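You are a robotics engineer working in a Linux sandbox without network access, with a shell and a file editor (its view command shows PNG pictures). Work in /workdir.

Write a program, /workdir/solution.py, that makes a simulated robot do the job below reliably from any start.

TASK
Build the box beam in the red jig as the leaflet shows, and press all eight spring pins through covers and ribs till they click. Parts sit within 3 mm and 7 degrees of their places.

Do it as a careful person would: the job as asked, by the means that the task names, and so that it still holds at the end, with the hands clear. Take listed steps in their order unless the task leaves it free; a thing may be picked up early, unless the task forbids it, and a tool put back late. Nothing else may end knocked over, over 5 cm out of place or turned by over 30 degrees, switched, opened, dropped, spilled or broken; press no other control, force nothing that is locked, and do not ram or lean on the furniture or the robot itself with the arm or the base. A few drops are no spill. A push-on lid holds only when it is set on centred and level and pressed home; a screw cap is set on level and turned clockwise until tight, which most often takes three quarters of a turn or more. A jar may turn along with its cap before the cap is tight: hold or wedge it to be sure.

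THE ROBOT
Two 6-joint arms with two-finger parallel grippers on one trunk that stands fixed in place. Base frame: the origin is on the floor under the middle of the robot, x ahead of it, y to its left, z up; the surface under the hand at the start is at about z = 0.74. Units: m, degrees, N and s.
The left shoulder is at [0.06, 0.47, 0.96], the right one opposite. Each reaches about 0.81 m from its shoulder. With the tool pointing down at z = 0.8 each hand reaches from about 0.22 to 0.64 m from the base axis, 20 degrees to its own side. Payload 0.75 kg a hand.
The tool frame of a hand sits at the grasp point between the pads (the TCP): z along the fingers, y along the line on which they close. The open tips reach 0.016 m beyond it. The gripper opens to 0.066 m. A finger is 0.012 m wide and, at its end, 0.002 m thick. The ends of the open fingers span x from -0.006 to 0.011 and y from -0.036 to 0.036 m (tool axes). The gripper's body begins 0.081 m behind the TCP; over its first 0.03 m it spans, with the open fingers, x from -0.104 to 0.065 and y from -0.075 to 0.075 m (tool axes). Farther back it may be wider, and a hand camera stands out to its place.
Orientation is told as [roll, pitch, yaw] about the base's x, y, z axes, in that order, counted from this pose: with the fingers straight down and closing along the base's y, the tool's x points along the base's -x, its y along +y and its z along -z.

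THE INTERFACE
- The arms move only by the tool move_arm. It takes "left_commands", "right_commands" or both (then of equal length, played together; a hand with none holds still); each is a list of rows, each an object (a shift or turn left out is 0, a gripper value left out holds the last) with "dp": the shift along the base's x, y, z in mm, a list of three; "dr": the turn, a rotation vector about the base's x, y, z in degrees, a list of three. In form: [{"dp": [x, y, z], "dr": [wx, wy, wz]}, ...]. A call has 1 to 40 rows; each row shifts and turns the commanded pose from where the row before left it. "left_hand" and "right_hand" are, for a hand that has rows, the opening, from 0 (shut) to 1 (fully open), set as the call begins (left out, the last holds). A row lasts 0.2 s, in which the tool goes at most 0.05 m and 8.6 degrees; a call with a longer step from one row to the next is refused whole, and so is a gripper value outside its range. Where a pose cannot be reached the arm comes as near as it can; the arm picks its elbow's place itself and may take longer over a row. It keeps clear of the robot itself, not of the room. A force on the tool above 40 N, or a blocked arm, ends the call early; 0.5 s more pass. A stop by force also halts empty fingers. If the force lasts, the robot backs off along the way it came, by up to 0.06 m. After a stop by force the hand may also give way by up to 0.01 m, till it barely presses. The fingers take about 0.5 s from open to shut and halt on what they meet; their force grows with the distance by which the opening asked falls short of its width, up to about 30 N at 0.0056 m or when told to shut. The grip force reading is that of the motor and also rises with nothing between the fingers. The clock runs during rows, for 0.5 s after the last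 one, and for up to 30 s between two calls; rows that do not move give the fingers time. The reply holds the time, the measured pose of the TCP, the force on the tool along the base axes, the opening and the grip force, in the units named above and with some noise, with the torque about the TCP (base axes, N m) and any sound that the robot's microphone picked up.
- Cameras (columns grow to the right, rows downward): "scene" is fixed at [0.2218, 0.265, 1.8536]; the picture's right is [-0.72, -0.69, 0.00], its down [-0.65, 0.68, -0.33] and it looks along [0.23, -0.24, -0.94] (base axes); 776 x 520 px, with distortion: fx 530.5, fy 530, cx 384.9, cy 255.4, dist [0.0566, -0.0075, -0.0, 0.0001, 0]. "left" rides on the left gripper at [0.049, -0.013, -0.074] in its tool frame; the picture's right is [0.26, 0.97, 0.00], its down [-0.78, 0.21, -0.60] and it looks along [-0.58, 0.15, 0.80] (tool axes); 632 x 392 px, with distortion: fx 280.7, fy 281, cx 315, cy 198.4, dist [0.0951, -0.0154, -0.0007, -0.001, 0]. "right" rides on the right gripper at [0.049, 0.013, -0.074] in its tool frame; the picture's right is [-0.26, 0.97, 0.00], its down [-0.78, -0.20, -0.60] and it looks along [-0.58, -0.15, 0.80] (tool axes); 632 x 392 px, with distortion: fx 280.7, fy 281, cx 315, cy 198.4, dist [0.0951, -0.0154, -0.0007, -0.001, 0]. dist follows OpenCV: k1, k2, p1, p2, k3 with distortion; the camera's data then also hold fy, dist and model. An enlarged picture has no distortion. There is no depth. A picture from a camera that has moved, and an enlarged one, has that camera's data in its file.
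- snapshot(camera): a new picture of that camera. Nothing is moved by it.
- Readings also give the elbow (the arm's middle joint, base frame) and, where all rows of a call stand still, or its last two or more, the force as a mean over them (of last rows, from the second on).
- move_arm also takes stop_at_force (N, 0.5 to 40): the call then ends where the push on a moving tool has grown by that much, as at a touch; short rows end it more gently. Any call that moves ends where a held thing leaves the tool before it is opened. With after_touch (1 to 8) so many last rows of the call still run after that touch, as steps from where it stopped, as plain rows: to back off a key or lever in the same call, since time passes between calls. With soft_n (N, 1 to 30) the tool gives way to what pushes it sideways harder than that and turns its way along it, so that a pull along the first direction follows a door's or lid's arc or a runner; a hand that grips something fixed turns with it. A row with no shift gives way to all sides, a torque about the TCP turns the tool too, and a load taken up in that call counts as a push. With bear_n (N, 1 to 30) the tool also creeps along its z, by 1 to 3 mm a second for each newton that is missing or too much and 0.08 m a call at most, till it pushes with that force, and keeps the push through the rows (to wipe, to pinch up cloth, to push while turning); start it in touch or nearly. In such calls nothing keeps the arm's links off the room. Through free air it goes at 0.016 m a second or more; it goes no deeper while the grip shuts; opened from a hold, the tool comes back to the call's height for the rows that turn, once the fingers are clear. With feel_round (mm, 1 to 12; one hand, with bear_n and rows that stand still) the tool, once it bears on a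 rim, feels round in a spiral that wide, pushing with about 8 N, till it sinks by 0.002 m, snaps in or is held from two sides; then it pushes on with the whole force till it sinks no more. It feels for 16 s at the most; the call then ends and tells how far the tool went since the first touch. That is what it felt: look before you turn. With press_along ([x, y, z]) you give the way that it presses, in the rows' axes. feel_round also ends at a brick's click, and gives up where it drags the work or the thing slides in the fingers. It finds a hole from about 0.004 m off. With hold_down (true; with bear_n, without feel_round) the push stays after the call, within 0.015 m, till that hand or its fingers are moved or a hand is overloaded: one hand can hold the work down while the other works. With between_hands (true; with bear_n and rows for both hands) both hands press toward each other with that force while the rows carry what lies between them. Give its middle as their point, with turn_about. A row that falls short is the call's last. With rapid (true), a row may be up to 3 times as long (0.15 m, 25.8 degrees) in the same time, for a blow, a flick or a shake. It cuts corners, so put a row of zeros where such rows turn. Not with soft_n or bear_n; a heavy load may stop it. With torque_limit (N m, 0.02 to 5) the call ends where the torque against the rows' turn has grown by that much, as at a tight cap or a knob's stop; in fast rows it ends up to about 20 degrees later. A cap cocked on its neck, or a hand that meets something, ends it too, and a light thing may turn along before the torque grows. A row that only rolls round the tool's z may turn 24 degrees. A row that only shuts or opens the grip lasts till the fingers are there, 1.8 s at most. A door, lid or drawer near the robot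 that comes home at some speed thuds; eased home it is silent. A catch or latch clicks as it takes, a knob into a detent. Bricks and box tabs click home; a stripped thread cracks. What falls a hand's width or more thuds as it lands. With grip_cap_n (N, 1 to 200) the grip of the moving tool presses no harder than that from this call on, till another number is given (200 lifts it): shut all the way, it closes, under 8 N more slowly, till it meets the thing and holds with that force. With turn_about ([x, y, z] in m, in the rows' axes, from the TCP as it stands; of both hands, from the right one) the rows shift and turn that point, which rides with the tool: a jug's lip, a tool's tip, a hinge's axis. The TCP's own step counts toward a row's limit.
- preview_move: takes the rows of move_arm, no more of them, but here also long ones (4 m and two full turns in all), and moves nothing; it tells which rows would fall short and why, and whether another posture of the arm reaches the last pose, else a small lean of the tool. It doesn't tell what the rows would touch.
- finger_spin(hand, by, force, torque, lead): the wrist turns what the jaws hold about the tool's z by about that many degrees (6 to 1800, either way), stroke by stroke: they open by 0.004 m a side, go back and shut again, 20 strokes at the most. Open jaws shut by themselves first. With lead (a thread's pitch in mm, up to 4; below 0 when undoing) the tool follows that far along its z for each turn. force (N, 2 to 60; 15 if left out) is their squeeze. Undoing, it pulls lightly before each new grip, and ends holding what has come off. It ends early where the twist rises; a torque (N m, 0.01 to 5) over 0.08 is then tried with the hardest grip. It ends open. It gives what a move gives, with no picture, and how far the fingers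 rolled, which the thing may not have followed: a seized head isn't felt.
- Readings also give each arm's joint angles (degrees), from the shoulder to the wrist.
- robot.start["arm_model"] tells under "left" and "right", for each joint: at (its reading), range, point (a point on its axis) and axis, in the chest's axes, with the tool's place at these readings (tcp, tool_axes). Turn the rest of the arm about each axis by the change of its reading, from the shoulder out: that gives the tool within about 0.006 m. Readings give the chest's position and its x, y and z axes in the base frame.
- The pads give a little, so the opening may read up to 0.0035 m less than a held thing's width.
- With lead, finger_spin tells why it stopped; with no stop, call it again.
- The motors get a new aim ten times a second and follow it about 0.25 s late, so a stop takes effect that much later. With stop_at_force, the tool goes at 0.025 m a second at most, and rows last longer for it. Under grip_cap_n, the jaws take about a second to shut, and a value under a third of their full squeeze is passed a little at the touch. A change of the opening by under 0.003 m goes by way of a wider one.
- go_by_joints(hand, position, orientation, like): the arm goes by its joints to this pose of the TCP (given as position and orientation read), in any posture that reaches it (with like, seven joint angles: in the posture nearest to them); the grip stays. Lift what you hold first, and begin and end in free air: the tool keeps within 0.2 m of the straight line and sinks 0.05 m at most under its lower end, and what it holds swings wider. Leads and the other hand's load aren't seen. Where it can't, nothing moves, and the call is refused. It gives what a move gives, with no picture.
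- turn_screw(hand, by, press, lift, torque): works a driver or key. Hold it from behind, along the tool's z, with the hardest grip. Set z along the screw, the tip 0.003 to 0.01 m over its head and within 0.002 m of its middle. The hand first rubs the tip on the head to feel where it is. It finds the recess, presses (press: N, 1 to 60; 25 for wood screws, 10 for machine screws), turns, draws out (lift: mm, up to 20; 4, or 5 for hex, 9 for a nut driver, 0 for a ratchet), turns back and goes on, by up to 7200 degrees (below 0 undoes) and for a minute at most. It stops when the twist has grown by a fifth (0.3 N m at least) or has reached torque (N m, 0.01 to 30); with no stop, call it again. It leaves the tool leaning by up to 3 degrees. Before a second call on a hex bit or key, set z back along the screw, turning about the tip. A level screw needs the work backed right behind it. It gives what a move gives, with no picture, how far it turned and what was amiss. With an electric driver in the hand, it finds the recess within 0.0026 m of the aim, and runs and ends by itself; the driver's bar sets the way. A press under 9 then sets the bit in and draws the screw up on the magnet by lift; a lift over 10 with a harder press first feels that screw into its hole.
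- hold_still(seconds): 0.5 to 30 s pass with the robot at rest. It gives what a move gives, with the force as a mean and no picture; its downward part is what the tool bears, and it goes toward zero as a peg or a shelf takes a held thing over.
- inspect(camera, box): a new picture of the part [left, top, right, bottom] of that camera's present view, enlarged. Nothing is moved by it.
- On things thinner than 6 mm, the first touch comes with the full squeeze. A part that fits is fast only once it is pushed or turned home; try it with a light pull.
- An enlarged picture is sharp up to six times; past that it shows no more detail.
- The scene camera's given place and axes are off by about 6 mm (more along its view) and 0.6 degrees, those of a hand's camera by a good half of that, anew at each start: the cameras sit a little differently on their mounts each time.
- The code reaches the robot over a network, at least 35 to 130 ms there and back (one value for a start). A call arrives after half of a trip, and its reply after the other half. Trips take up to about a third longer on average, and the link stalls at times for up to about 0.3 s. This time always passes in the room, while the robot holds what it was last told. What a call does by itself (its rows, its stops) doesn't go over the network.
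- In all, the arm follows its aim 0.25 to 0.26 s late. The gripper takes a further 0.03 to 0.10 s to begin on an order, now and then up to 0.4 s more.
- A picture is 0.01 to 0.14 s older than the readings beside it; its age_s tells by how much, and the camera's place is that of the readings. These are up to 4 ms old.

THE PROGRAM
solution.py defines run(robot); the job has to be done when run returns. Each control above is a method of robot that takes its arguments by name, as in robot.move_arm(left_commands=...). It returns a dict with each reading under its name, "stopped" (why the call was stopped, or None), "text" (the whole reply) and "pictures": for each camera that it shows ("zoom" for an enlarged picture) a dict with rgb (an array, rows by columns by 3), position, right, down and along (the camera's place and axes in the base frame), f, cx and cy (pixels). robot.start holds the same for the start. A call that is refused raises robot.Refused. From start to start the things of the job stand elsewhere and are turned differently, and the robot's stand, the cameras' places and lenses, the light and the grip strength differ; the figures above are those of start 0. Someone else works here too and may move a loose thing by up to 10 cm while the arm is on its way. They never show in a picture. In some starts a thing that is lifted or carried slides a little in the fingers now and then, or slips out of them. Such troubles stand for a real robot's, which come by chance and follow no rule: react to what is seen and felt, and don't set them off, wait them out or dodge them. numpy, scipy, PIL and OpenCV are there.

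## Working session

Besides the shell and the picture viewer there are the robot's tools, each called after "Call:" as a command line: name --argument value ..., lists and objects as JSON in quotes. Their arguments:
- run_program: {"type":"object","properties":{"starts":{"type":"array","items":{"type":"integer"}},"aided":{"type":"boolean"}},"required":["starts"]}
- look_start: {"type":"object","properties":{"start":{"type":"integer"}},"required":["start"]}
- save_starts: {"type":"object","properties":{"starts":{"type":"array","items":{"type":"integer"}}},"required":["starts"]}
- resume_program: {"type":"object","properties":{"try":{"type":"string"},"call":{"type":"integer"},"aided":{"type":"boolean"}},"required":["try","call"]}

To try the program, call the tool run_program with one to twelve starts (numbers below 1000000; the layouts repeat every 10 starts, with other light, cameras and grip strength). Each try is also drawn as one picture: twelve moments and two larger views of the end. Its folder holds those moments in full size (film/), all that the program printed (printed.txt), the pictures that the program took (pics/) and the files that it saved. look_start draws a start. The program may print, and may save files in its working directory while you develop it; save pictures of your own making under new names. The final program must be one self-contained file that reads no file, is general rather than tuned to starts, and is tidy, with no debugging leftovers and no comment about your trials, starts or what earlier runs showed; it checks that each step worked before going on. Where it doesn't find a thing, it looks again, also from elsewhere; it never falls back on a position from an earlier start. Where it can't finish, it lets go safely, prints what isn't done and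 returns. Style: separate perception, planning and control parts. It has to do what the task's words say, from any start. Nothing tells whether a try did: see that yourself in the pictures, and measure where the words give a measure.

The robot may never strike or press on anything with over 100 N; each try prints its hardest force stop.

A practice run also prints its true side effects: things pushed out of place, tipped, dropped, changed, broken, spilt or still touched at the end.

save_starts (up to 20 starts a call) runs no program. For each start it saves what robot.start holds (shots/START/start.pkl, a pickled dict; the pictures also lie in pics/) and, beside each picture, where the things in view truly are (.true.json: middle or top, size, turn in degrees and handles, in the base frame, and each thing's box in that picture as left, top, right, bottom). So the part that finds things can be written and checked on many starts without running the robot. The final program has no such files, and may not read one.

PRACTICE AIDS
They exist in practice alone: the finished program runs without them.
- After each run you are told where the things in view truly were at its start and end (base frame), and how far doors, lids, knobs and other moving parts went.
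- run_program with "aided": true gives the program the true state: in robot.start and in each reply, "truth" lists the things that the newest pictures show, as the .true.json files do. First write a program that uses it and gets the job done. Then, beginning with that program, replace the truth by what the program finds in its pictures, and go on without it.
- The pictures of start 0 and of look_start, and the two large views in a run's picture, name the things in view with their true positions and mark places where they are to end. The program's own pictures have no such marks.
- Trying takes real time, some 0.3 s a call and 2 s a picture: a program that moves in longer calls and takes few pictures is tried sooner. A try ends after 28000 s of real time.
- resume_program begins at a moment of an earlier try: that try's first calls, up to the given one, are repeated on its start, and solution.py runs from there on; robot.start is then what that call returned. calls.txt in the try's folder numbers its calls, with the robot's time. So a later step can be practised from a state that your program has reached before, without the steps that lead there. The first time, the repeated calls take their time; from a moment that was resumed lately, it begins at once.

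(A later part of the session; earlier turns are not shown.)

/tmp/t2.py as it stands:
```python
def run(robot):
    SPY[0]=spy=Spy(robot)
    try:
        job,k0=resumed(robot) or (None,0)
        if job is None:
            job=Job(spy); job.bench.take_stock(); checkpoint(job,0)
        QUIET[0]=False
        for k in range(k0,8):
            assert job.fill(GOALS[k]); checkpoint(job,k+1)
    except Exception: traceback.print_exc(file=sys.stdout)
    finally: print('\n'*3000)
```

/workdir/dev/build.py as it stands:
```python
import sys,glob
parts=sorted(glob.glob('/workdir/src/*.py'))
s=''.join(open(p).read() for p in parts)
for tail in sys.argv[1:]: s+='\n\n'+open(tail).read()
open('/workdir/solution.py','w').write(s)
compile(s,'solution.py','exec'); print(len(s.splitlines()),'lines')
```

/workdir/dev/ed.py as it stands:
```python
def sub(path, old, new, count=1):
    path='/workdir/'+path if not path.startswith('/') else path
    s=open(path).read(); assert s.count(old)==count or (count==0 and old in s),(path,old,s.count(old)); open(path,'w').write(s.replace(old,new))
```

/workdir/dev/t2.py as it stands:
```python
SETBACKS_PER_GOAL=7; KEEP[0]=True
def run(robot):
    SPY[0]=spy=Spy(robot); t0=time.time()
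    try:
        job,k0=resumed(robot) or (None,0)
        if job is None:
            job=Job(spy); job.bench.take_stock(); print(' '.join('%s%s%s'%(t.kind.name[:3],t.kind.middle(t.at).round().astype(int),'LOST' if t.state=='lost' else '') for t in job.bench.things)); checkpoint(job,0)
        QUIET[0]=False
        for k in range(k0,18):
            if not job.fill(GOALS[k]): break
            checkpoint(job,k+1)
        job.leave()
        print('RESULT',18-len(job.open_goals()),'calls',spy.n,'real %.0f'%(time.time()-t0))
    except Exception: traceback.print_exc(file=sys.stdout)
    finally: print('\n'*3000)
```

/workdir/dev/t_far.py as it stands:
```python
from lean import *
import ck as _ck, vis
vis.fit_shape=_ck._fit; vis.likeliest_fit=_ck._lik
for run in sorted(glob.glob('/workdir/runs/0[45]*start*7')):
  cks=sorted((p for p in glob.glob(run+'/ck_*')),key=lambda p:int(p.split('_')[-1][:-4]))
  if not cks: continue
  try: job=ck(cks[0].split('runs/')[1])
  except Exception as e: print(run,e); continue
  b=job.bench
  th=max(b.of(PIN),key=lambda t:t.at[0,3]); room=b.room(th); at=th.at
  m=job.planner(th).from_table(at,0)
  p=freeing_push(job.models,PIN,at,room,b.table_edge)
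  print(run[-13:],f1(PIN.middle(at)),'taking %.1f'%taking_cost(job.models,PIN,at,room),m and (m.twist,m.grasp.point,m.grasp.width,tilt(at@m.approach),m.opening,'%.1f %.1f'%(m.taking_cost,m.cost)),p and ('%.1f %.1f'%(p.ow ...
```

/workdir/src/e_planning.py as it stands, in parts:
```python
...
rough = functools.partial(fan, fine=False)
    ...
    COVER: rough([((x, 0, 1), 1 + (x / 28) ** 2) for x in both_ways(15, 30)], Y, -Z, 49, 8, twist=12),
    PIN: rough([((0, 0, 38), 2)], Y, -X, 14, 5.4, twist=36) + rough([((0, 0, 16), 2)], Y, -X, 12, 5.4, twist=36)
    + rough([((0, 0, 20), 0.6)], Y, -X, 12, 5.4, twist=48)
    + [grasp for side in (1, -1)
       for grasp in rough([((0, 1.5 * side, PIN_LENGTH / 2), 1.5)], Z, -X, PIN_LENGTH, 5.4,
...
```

```bash
cd /workdir; for d in runs/054_*; do echo "== $d"; grep -E "^(PICK|PUSH|!!|SET DOWN|RESULT|DISCARD)|grip 0" $d/printed.txt | cut -c1-150; done
```

```text
== runs/054_start307
PICK pin [ 785. -428.  745.] by right t46L o30 w12 sk[36 14] cost 11.0 final False
   [49] grip 0 -> 11.6 force 2.5
   [50] grip 0 -> 11.1 force 29.7
SET DOWN [ 440. -227.  745.] t46L
RESULT 60 [('loose', '[712.5 -304.6 745.6]')]
== runs/054_start317
PICK pin [ 787. -429.  746.] by right t47L o30 w12 sk[36 14] cost 11.2 final False
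   [52] grip 0 -> 11.5 force 3.9
   [53] grip 0 -> 10.4 force 33.2
SET DOWN [311. 141. 745.] t42L
RESULT 63 [('loose', '[713.7 -305.9 746.4]')]
== runs/054_start327
PICK pin [ 785. -425.  745.] by right t46L o30 w12 sk[36 14] cost 11.1 final False
   [52] grip 0 -> 11.5 force 3.4
   [53] grip 0 -> 10.6 force 28.0
SET DOWN [ 438. -227.  745.] t44L
SET DOWN [311. 141. 745.] t41L
RESULT 66 [('loose', '[712.3 -303.3 745.7]')]
== runs/054_start337
PICK pin [ 790. -431.  746.] by right t51L o30 w12 sk[24 26] cost 12.3 final False
   [53] grip 0 -> 11.8 force 4.3
   [54] grip 0 -> 10.9 force 24.2
SET DOWN [ 435. -227.  745.] t42L
RESULT 64 [('loose', '[714.8 -306.6 746.5]')]
== runs/054_start347
PICK pin [ 786. -427.  746.] by right t47L o30 w12 sk[36 14] cost 11.1 final False
   [52] grip 0 -> 11.2 force 4.3
   [53] grip 0 -> 10.9 force 32.7
SET DOWN [ 452. -199.  745.] t43L
RESULT 63 [('loose', '[713.3 -304.8 746.5]')]
== runs/054_start357
PICK pin [ 784. -427.  746.] by right t47L o30 w12 sk[36 14] cost 10.4 final False
   [53] grip 0 -> 12.5 force 1.8
   [54] grip 0 -> 10.8 force 30.3
SET DOWN [311. 141. 745.] t42L
RESULT 64 [('loose', '[711.5 -304.7 746.5]')]
== runs/054_start367
PICK pin [ 784. -428.  746.] by right t47L o30 w12 sk[36 14] cost 10.3 final False
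   [52] grip 0 -> 11.4 force 3.7
   [53] grip 0 -> 10.6 force 33.5
SET DOWN [ 438. -227.  745.] t47L
RESULT 63 [('loose', '[711.5 -305.0 746.5]')]
== runs/054_start377
PICK pin [ 787. -426.  746.] by right t47L o30 w12 sk[36 14] cost 11.5 final False
   [56] grip 0 -> 13.9 force 1.9
   [57] grip 0 -> 2.7 force 31.1
!! [57] the fingers shut to 3 mm on the pin
!! [59] the pin is not seen in the fingers
DISCARD pin
RESULT 78 [('loose', '[713.7 -304.0 746.5]')]
```

```bash
cd /workdir; for d in runs/054_*; do echo "== $d"; grep -A14 -E "^PICK" $d/printed.txt | grep -v 'glide\|seen_pl' | cut -c1-150 | sed -n '2,14p' | grep -E "recogn|step|hold"; done | head -70; ls runs/054_start377 runs/054_start377/pics | head -70
```

```text
== runs/054_start307
   [45] step h7 [-1.1 -0.7 8.5] rot 0.5
   [46] step h3 [0.7 -0.8 4.3] rot 0.5
   [48] step h1 [0.4 0.0 2.0] rot 0.5
   [52] hold #1 0.14/0.11 0.46/0.43 0.54/0.52 d [2.8 -1.7 1.9 2.3 4.9 2.2] TRUE[4.0 1.7 -0.1]
   [55] hold #0 0.42/0.35 0.45/0.38 0.47/0.42 d [-0.1 -0.0 -0.0 0.0 0.1 -0.0] TRUE[8.2 -1.4 0.1]
== runs/054_start317
   [48] step h8 [-0.2 -0.4 9.1] rot 0.3
   [49] step h4 [-0.1 -0.3 3.5] rot 0.2
   [51] step h1 [0.2 0.6 2.0] rot 0.2
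   [55] hold #2 0.25/0.19 0.43/0.42 0.53/0.52 d [6.4 -2.5 -0.4 1.3 2.4 -1.5] TRUE[8.7 -2.2 -0.7]
   [58] hold #0 0.49/0.46 0.52/0.51 d [0.1 0.0 0.2 -0.1 0.1 -0.0] TRUE[6.7 0.3 -1.4]
== runs/054_start327
   [48] step h7 [-0.8 -3.1 8.4] rot 0.6
   [49] step h3 [0.4 1.1 3.1] rot 0.5
   [51] step h1 [-0.2 1.6 1.4] rot 0.4
   [55] hold #1 0.27/0.20 0.39/0.38 0.48/0.41 d [1.3 -0.7 1.7 1.7 3.7 0.5] TRUE[2.1 3.2 0.1]
   [58] hold #2 0.30/0.26 0.33/0.28 0.44/0.33 d [-5.3 0.6 -2.8 0.4 3.2 -3.9] TRUE[5.4 -0.4 -0.3]
== runs/054_start337
   [49] step h11 [0.1 0.5 9.6] rot 0.4
   [50] step h7 [-0.2 -0.1 7.4] rot 0.3
   [52] step h1 [1.9 -0.2 5.0] rot 0.4
   [56] hold #2 0.22/0.13 0.46/0.44 0.59/0.57 d [5.9 -2.5 -2.6 2.1 2.6 -0.5] TRUE[9.3 -2.5 -1.6]
   [59] hold #0 0.50/0.49 0.51/0.49 d [-0.0 0.0 0.1 0.0 0.0 -0.0] TRUE[1.6 0.8 -2.1]
== runs/054_start347
   [48] step h8 [0.4 -0.0 8.2] rot 1.1
   [49] step h4 [-0.5 -1.1 4.0] rot 0.6
   [51] step h1 [0.1 -1.0 1.7] rot 0.9
   [55] hold #2 0.22/0.17 0.39/0.34 0.57/0.57 d [7.4 -2.6 -1.0 1.7 2.9 -2.6] TRUE[8.0 -1.9 -2.3]
   [58] hold #0 0.48/0.46 0.51/0.49 d [-0.0 0.0 -0.1 -0.1 -0.0 -0.0] TRUE[5.8 -2.2 -1.1]
== runs/054_start357
   [49] step h7 [0.0 -0.1 7.1] rot 0.2
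   [50] step h3 [-0.5 0.2 3.0] rot 0.1
   [52] step h1 [0.6 -0.2 2.4] rot 0.2
   [56] hold #1 0.22/0.13 0.50/0.46 0.54/0.49 d [2.7 -0.9 1.4 0.9 1.9 -0.1] TRUE[4.1 1.6 0.7]
   [59] hold #0 0.43/0.40 0.45/0.42 0.49/0.48 d [0.0 0.1 -0.0 0.0 -0.0 -0.1] TRUE[1.8 -1.4 0.1]
== runs/054_start367
   [48] step h7 [1.8 -1.1 8.4] rot 0.5
   [49] step h3 [0.7 0.0 3.2] rot 0.9
   [51] step h1 [0.9 1.2 1.8] rot 1.1
   [55] hold #1 0.14/0.10 0.47/0.44 0.55/0.52 d [2.3 -1.1 2.6 2.6 5.5 1.2] TRUE[1.7 2.6 0.9]
   [58] hold #1 0.41/0.36 0.46/0.42 0.51/0.48 d [-1.2 0.3 -0.5 0.1 0.3 -0.4] TRUE[8.8 -1.7 0.7]
== runs/054_start377
   [52] step h8 [-0.6 -1.4 5.4] rot 0.7
   [53] step h4 [-0.9 -1.2 4.4] rot 0.5
   [55] step h1 [0.2 0.9 3.0] rot 0.6
   [59] hold #1 0.01/0.01 0.22/0.12 0.23/0.16 d [0.8 -0.8 2.1 0.1 0.1 0.0] TRUE[-4.6 -0.4 3.0]
runs/054_start377:
calls.txt
ck_47.pkl
film
film.png
fits.pkl
moves.pkl
pics
printed.txt
solution.py
v050.jpg
v059.jpg

runs/054_start377/pics:
000_left.json
000_left.png
000_right.json
000_right.png
000_scene.json
000_scene.png
008_zoom.json
008_zoom.png
009_zoom.json
009_zoom.png
010_zoom.json
010_zoom.png
011_zoom.json
011_zoom.png
012_zoom.json
012_zoom.png
013_zoom.json
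013_zoom.png
014_zoom.json
014_zoom.png
015_zoom.json
015_zoom.png
016_zoom.json
016_zoom.png
017_zoom.json
017_zoom.png
018_zoom.json
018_zoom.png
022_left.json
022_left.png
025_left.json
025_left.png
028_left.json
028_left.png
031_left.json
031_left.png
034_left.json
034_left.png
038_left.json
038_left.png
044_right.json
044_right.png
046_right.json
046_right.png
049_right.json
049_right.png
053_right.json
053_right.png
056_right.json
056_right.png
059_right.json
059_right.png
066_right.json
066_right.png
076_right.json
076_right.png
```

View /workdir/runs/054_start377/v059.jpg

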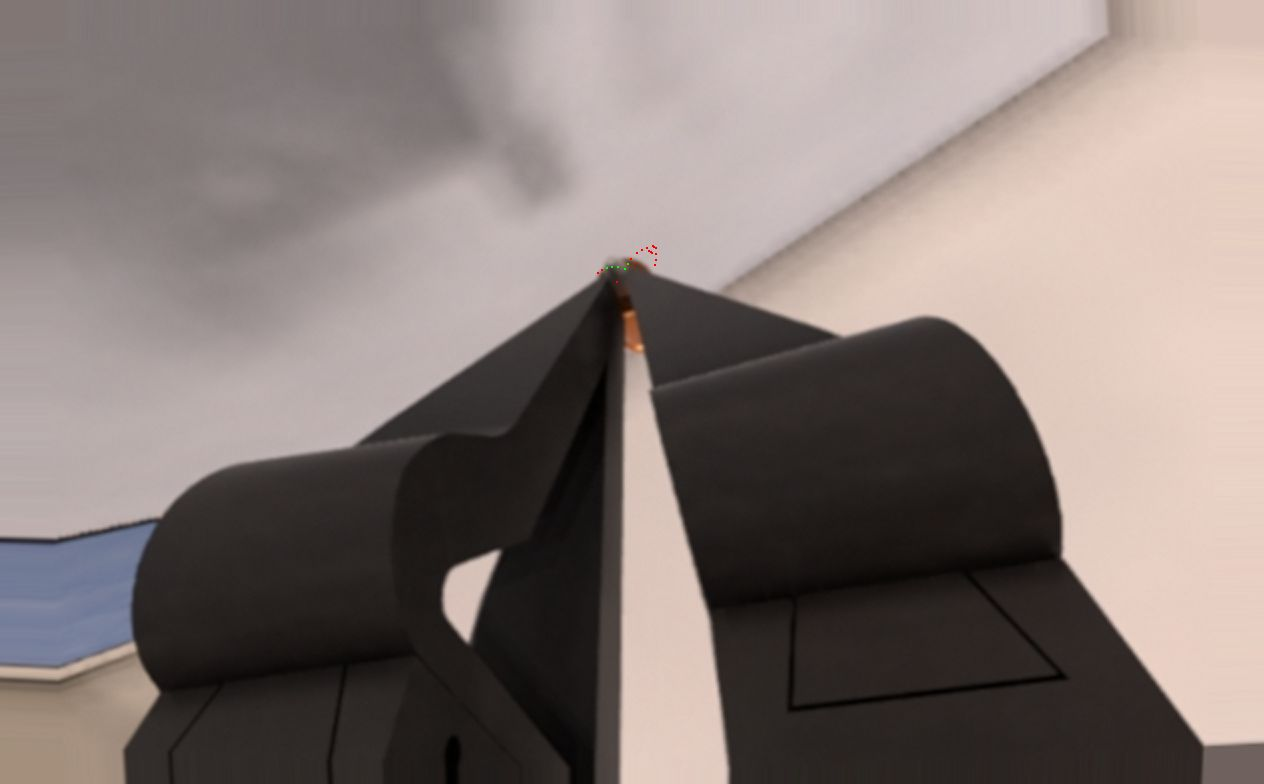

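```bash
cd /workdir; python3 - <<'E'
import sys; sys.path.insert(0,'dev')
from ed import sub
P='src/e_planning.py'
sub(P,'''rough([((0, 0, 16), 2)], Y, -X, 12, 5.4, twist=36)
    + rough([((0, 0, 20), 0.6)], Y, -X, 12, 5.4, twist=48)
''','''rough([((0, 0, 16), 2)], Y, -X, 12, 5.4, twist=26)
''')
E
python3 dev/build.py; cd dev; sed -i "s/0\[45\]\*start\*7/05[34]*start*7/" t_far.py; python3 t_far.py
```

```text
3049 lines
/053_start307 [784.5 -428.1 745.3] taking 9.2 (array([36, 14]), array([ 0.,  0., 23.]), 12, 't46L', 30, '8.1 11.3') ('2.9 9.4', '[2.0 -15.9 0.0]')
/053_start317 [786.4 -428.9 746.5] taking 9.3 (array([36, 14]), array([ 0.,  0., 23.]), 12, 't47L', 30, '8.1 11.3') ('2.9 9.5', '[2.1 -15.9 0.0]')
/053_start327 [784.7 -425.7 745.4] taking 9.3 (array([36, 14]), array([ 0.,  0., 23.]), 12, 't46L', 30, '8.1 11.5') ('2.9 9.4', '[2.0 -15.9 0.0]')
/053_start337 [789.6 -430.6 746.4] taking 10.0 (array([24, 26]), array([ 0.,  0., 16.]), 12, 't47L', 30, '9.4 12.7') ('3.1 10.4', '[2.1 -15.9 0.0]')
/053_start347 [786.6 -427.1 746.5] taking 9.4 (array([24, 26]), array([ 0.,  0., 16.]), 12, 't47L', 30, '8.7 11.8') ('3.0 9.6', '[2.2 -15.9 0.0]')
/053_start357 [783.2 -427.0 746.4] taking 9.0 (array([36, 14]), array([ 0.,  0., 23.]), 12, 't47L', 30, '7.6 10.6') ('4.4 2.9', '[-12.9 22.6 0.0]')
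/053_start367 [784.6 -427.3 746.5] taking 9.1 (array([36, 14]), array([ 0.,  0., 23.]), 12, 't47L', 30, '7.8 10.8') ('4.5 3.0', '[-12.8 22.6 0.0]')
/053_start377 [786.4 -427.0 746.5] taking 9.5 (array([24, 26]), array([ 0.,  0., 16.]), 12, 't47L', 30, '8.9 12.0') ('3.0 9.7', '[2.2 -15.8 0.0]')
/053_start387 [786.9 -428.4 746.5] taking 9.3 (array([36, 14]), array([ 0.,  0., 23.]), 12, 't47L', 30, '8.2 11.3') ('3.0 9.5', '[2.2 -15.9 0.0]')
/053_start397 [787.4 -429.2 746.5] taking 9.5 (array([24, 26]), array([ 0.,  0., 16.]), 12, 't47L', 30, '8.8 12.0') ('3.0 9.7', '[2.1 -15.9 0.0]')
/053_start407 [785.1 -427.4 746.4] taking 9.3 (array([36, 14]), array([ 0.,  0., 23.]), 12, 't47L', 30, '7.9 11.1') ('2.9 9.4', '[2.1 -15.9 0.0]')
/053_start417 [785.2 -427.6 746.5] taking 9.2 (array([36, 14]), array([ 0.,  0., 23.]), 12, 't47L', 30, '7.9 11.0') ('4.6 3.1', '[-12.9 22.6 0.0]')
/054_start307 [785.1 -427.7 745.2] taking 9.3 (array([24, 26]), array([ 0.,  0., 32.]), 12, 't50L', 30, '9.5 12.9') ('2.9 9.4', '[2.0 -15.9 0.0]')
/054_start317 [786.7 -428.8 746.5] taking 9.3 (array([36, 14]), array([ 0.,  0., 23.]), 12, 't47L', 30, '8.2 11.3') ('3.0 9.5', '[2.1 -15.9 0.0]')
/054_start327 [785.1 -425.3 745.5] taking 9.3 (array([36, 14]), array([ 0.,  0., 23.]), 12, 't46L', 30, '8.1 11.5') ('2.9 9.4', '[2.1 -15.9 0.0]')
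/054_start337 [789.5 -430.6 746.4] taking 10.0 (array([24, 26]), array([ 0.,  0., 16.]), 12, 't47L', 30, '9.4 12.6') ('3.1 10.4', '[2.1 -15.9 0.0]')
/054_start347 [786.4 -426.9 746.4] taking 9.4 (array([24, 26]), array([ 0.,  0., 16.]), 12, 't47L', 30, '8.7 11.8') ('3.0 9.5', '[2.2 -15.9 0.0]')
/054_start357 [783.8 -427.1 746.5] taking 9.0 (array([36, 14]), array([ 0.,  0., 23.]), 12, 't47L', 30, '7.7 10.6') ('4.2 3.0', '[-12.8 22.6 0.0]')
/054_start367 [784.4 -427.8 746.4] taking 9.1 (array([36, 14]), array([ 0.,  0., 23.]), 12, 't47L', 30, '7.8 10.8') ('4.5 3.0', '[-12.7 22.7 0.0]')
/054_start377 [787.0 -426.4 746.5] taking 9.6 (array([24, 26]), array([ 0.,  0., 16.]), 12, 't47L', 30, '8.9 12.0') ('3.0 9.8', '[2.2 -15.8 0.0]')
```

```bash
cd /workdir; python3 - <<'E'
import sys; sys.path.insert(0,'dev')
from ed import sub
P='src/e_planning.py'
sub(P,'''rough([((0, 0, 16), 2)], Y, -X, 12, 5.4, twist=26)
''','''rough([((0, 0, 16), 2)], Y, -X, 12, 5.4, twist=14)
    + rough([((0, 0, 20), 1.2)], Y, -X, 12, 5.4, twist=36)
''')
E
python3 dev/build.py; cd dev; python3 t_far.py
```

```text
3050 lines
/053_start307 [784.5 -428.1 745.3] taking 8.7 (array([36, 14]), array([ 0.,  0., 20.]), 12, 't46L', 30, '7.8 11.3') ('2.9 8.8', '[2.0 -15.9 0.0]')
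/053_start317 [786.4 -428.9 746.5] taking 8.7 (array([36, 14]), array([ 0.,  0., 23.]), 12, 't47L', 30, '8.1 11.3') ('2.9 8.9', '[2.1 -15.9 0.0]')
/053_start327 [784.7 -425.7 745.4] taking 8.7 (array([36, 14]), array([ 0.,  0., 20.]), 12, 't46L', 30, '7.9 11.4') ('2.9 8.8', '[2.0 -15.9 0.0]')
/053_start337 [789.6 -430.6 746.4] taking 9.4 (array([24, 26]), array([ 0.,  0., 20.]), 12, 't51L', 30, '9.4 12.6') ('3.1 10.0', '[2.1 -15.9 0.0]')
/053_start347 [786.6 -427.1 746.5] taking 8.8 (array([36, 14]), array([ 0.,  0., 20.]), 12, 't47L', 30, '8.0 11.5') ('3.0 9.0', '[2.2 -15.9 0.0]')
/053_start357 [783.2 -427.0 746.4] taking 8.5 (array([36, 14]), array([ 0.,  0., 23.]), 12, 't47L', 30, '7.6 10.6') ('4.4 2.9', '[-12.9 22.6 0.0]')
/053_start367 [784.6 -427.3 746.5] taking 8.6 (array([36, 14]), array([ 0.,  0., 20.]), 12, 't47L', 30, '7.5 10.6') ('4.5 3.0', '[-12.8 22.6 0.0]')
/053_start377 [786.4 -427.0 746.5] taking 8.9 (array([24, 26]), array([ 0.,  0., 20.]), 12, 't47L', 30, '9.2 11.9') ('3.0 9.1', '[2.2 -15.8 0.0]')
/053_start387 [786.9 -428.4 746.5] taking 8.8 (array([36, 14]), array([ 0.,  0., 20.]), 12, 't47L', 30, '7.9 11.0') ('3.0 8.9', '[2.2 -15.9 0.0]')
/053_start397 [787.4 -429.2 746.5] taking 8.9 (array([36, 14]), array([ 0.,  0., 20.]), 12, 't47L', 30, '8.1 11.3') ('3.0 9.1', '[2.1 -15.9 0.0]')
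/053_start407 [785.1 -427.4 746.4] taking 8.7 (array([36, 14]), array([ 0.,  0., 20.]), 12, 't47L', 30, '7.7 10.8') ('2.9 8.8', '[2.1 -15.9 0.0]')
/053_start417 [785.2 -427.6 746.5] taking 8.6 (array([36, 14]), array([ 0.,  0., 23.]), 12, 't47L', 30, '7.9 11.0') ('4.6 3.1', '[-12.9 22.6 0.0]')
/054_start307 [785.1 -427.7 745.2] taking 8.7 (array([36, 14]), array([ 0.,  0., 20.]), 12, 't46L', 30, '7.9 11.3') ('2.9 8.9', '[2.0 -15.9 0.0]')
/054_start317 [786.7 -428.8 746.5] taking 8.8 (array([36, 14]), array([ 0.,  0., 23.]), 12, 't47L', 30, '8.2 11.3') ('3.0 8.9', '[2.1 -15.9 0.0]')
/054_start327 [785.1 -425.3 745.5] taking 8.7 (array([36, 14]), array([ 0.,  0., 20.]), 12, 't46L', 30, '7.9 11.4') ('2.9 8.8', '[2.1 -15.9 0.0]')
/054_start337 [789.5 -430.6 746.4] taking 9.4 (array([24, 26]), array([ 0.,  0., 20.]), 12, 't51L', 30, '9.4 12.6') ('3.1 10.0', '[2.1 -15.9 0.0]')
/054_start347 [786.4 -426.9 746.4] taking 8.8 (array([36, 14]), array([ 0.,  0., 20.]), 12, 't47L', 30, '7.9 11.4') ('3.0 8.9', '[2.2 -15.9 0.0]')
/054_start357 [783.8 -427.1 746.5] taking 8.5 (array([36, 14]), array([ 0.,  0., 23.]), 12, 't47L', 30, '7.7 10.6') ('4.2 3.0', '[-12.8 22.6 0.0]')
/054_start367 [784.4 -427.8 746.4] taking 8.6 (array([36, 14]), array([ 0.,  0., 20.]), 12, 't47L', 30, '7.6 10.6') ('4.5 3.0', '[-12.7 22.7 0.0]')
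/054_start377 [787.0 -426.4 746.5] taking 9.0 (array([24, 26]), array([ 0.,  0., 20.]), 12, 't47L', 30, '9.2 12.0') ('3.0 9.1', '[2.2 -15.8 0.0]')
```

```bash
cd /workdir; awk 'length>120' src/*.py; python3 dev/build.py dev/tail.py dev/t2.py; cat dev/brief.sh
```

```text
3181 lines
#!/bin/bash
# brief.sh [run]: setbacks and results
cd /workdir/runs; d=${1:-$(ls -d [0-9]* | tail -1)}; for x in ${d%%_*}*; do echo "## $x"; awk '/^=== checkpoint/{g=$6} /^!!|^RESULT|^DISCARD|^PUSH|^PRESS HOME|^SEARCH|thud|Error|^  File/{print "g" g, $0}' $x/printed.txt | sed 's/  */ /g; s/\[ /[/g; s/; the commanded.*//; s/(the readings.*//' | cut -c1-170; done
```

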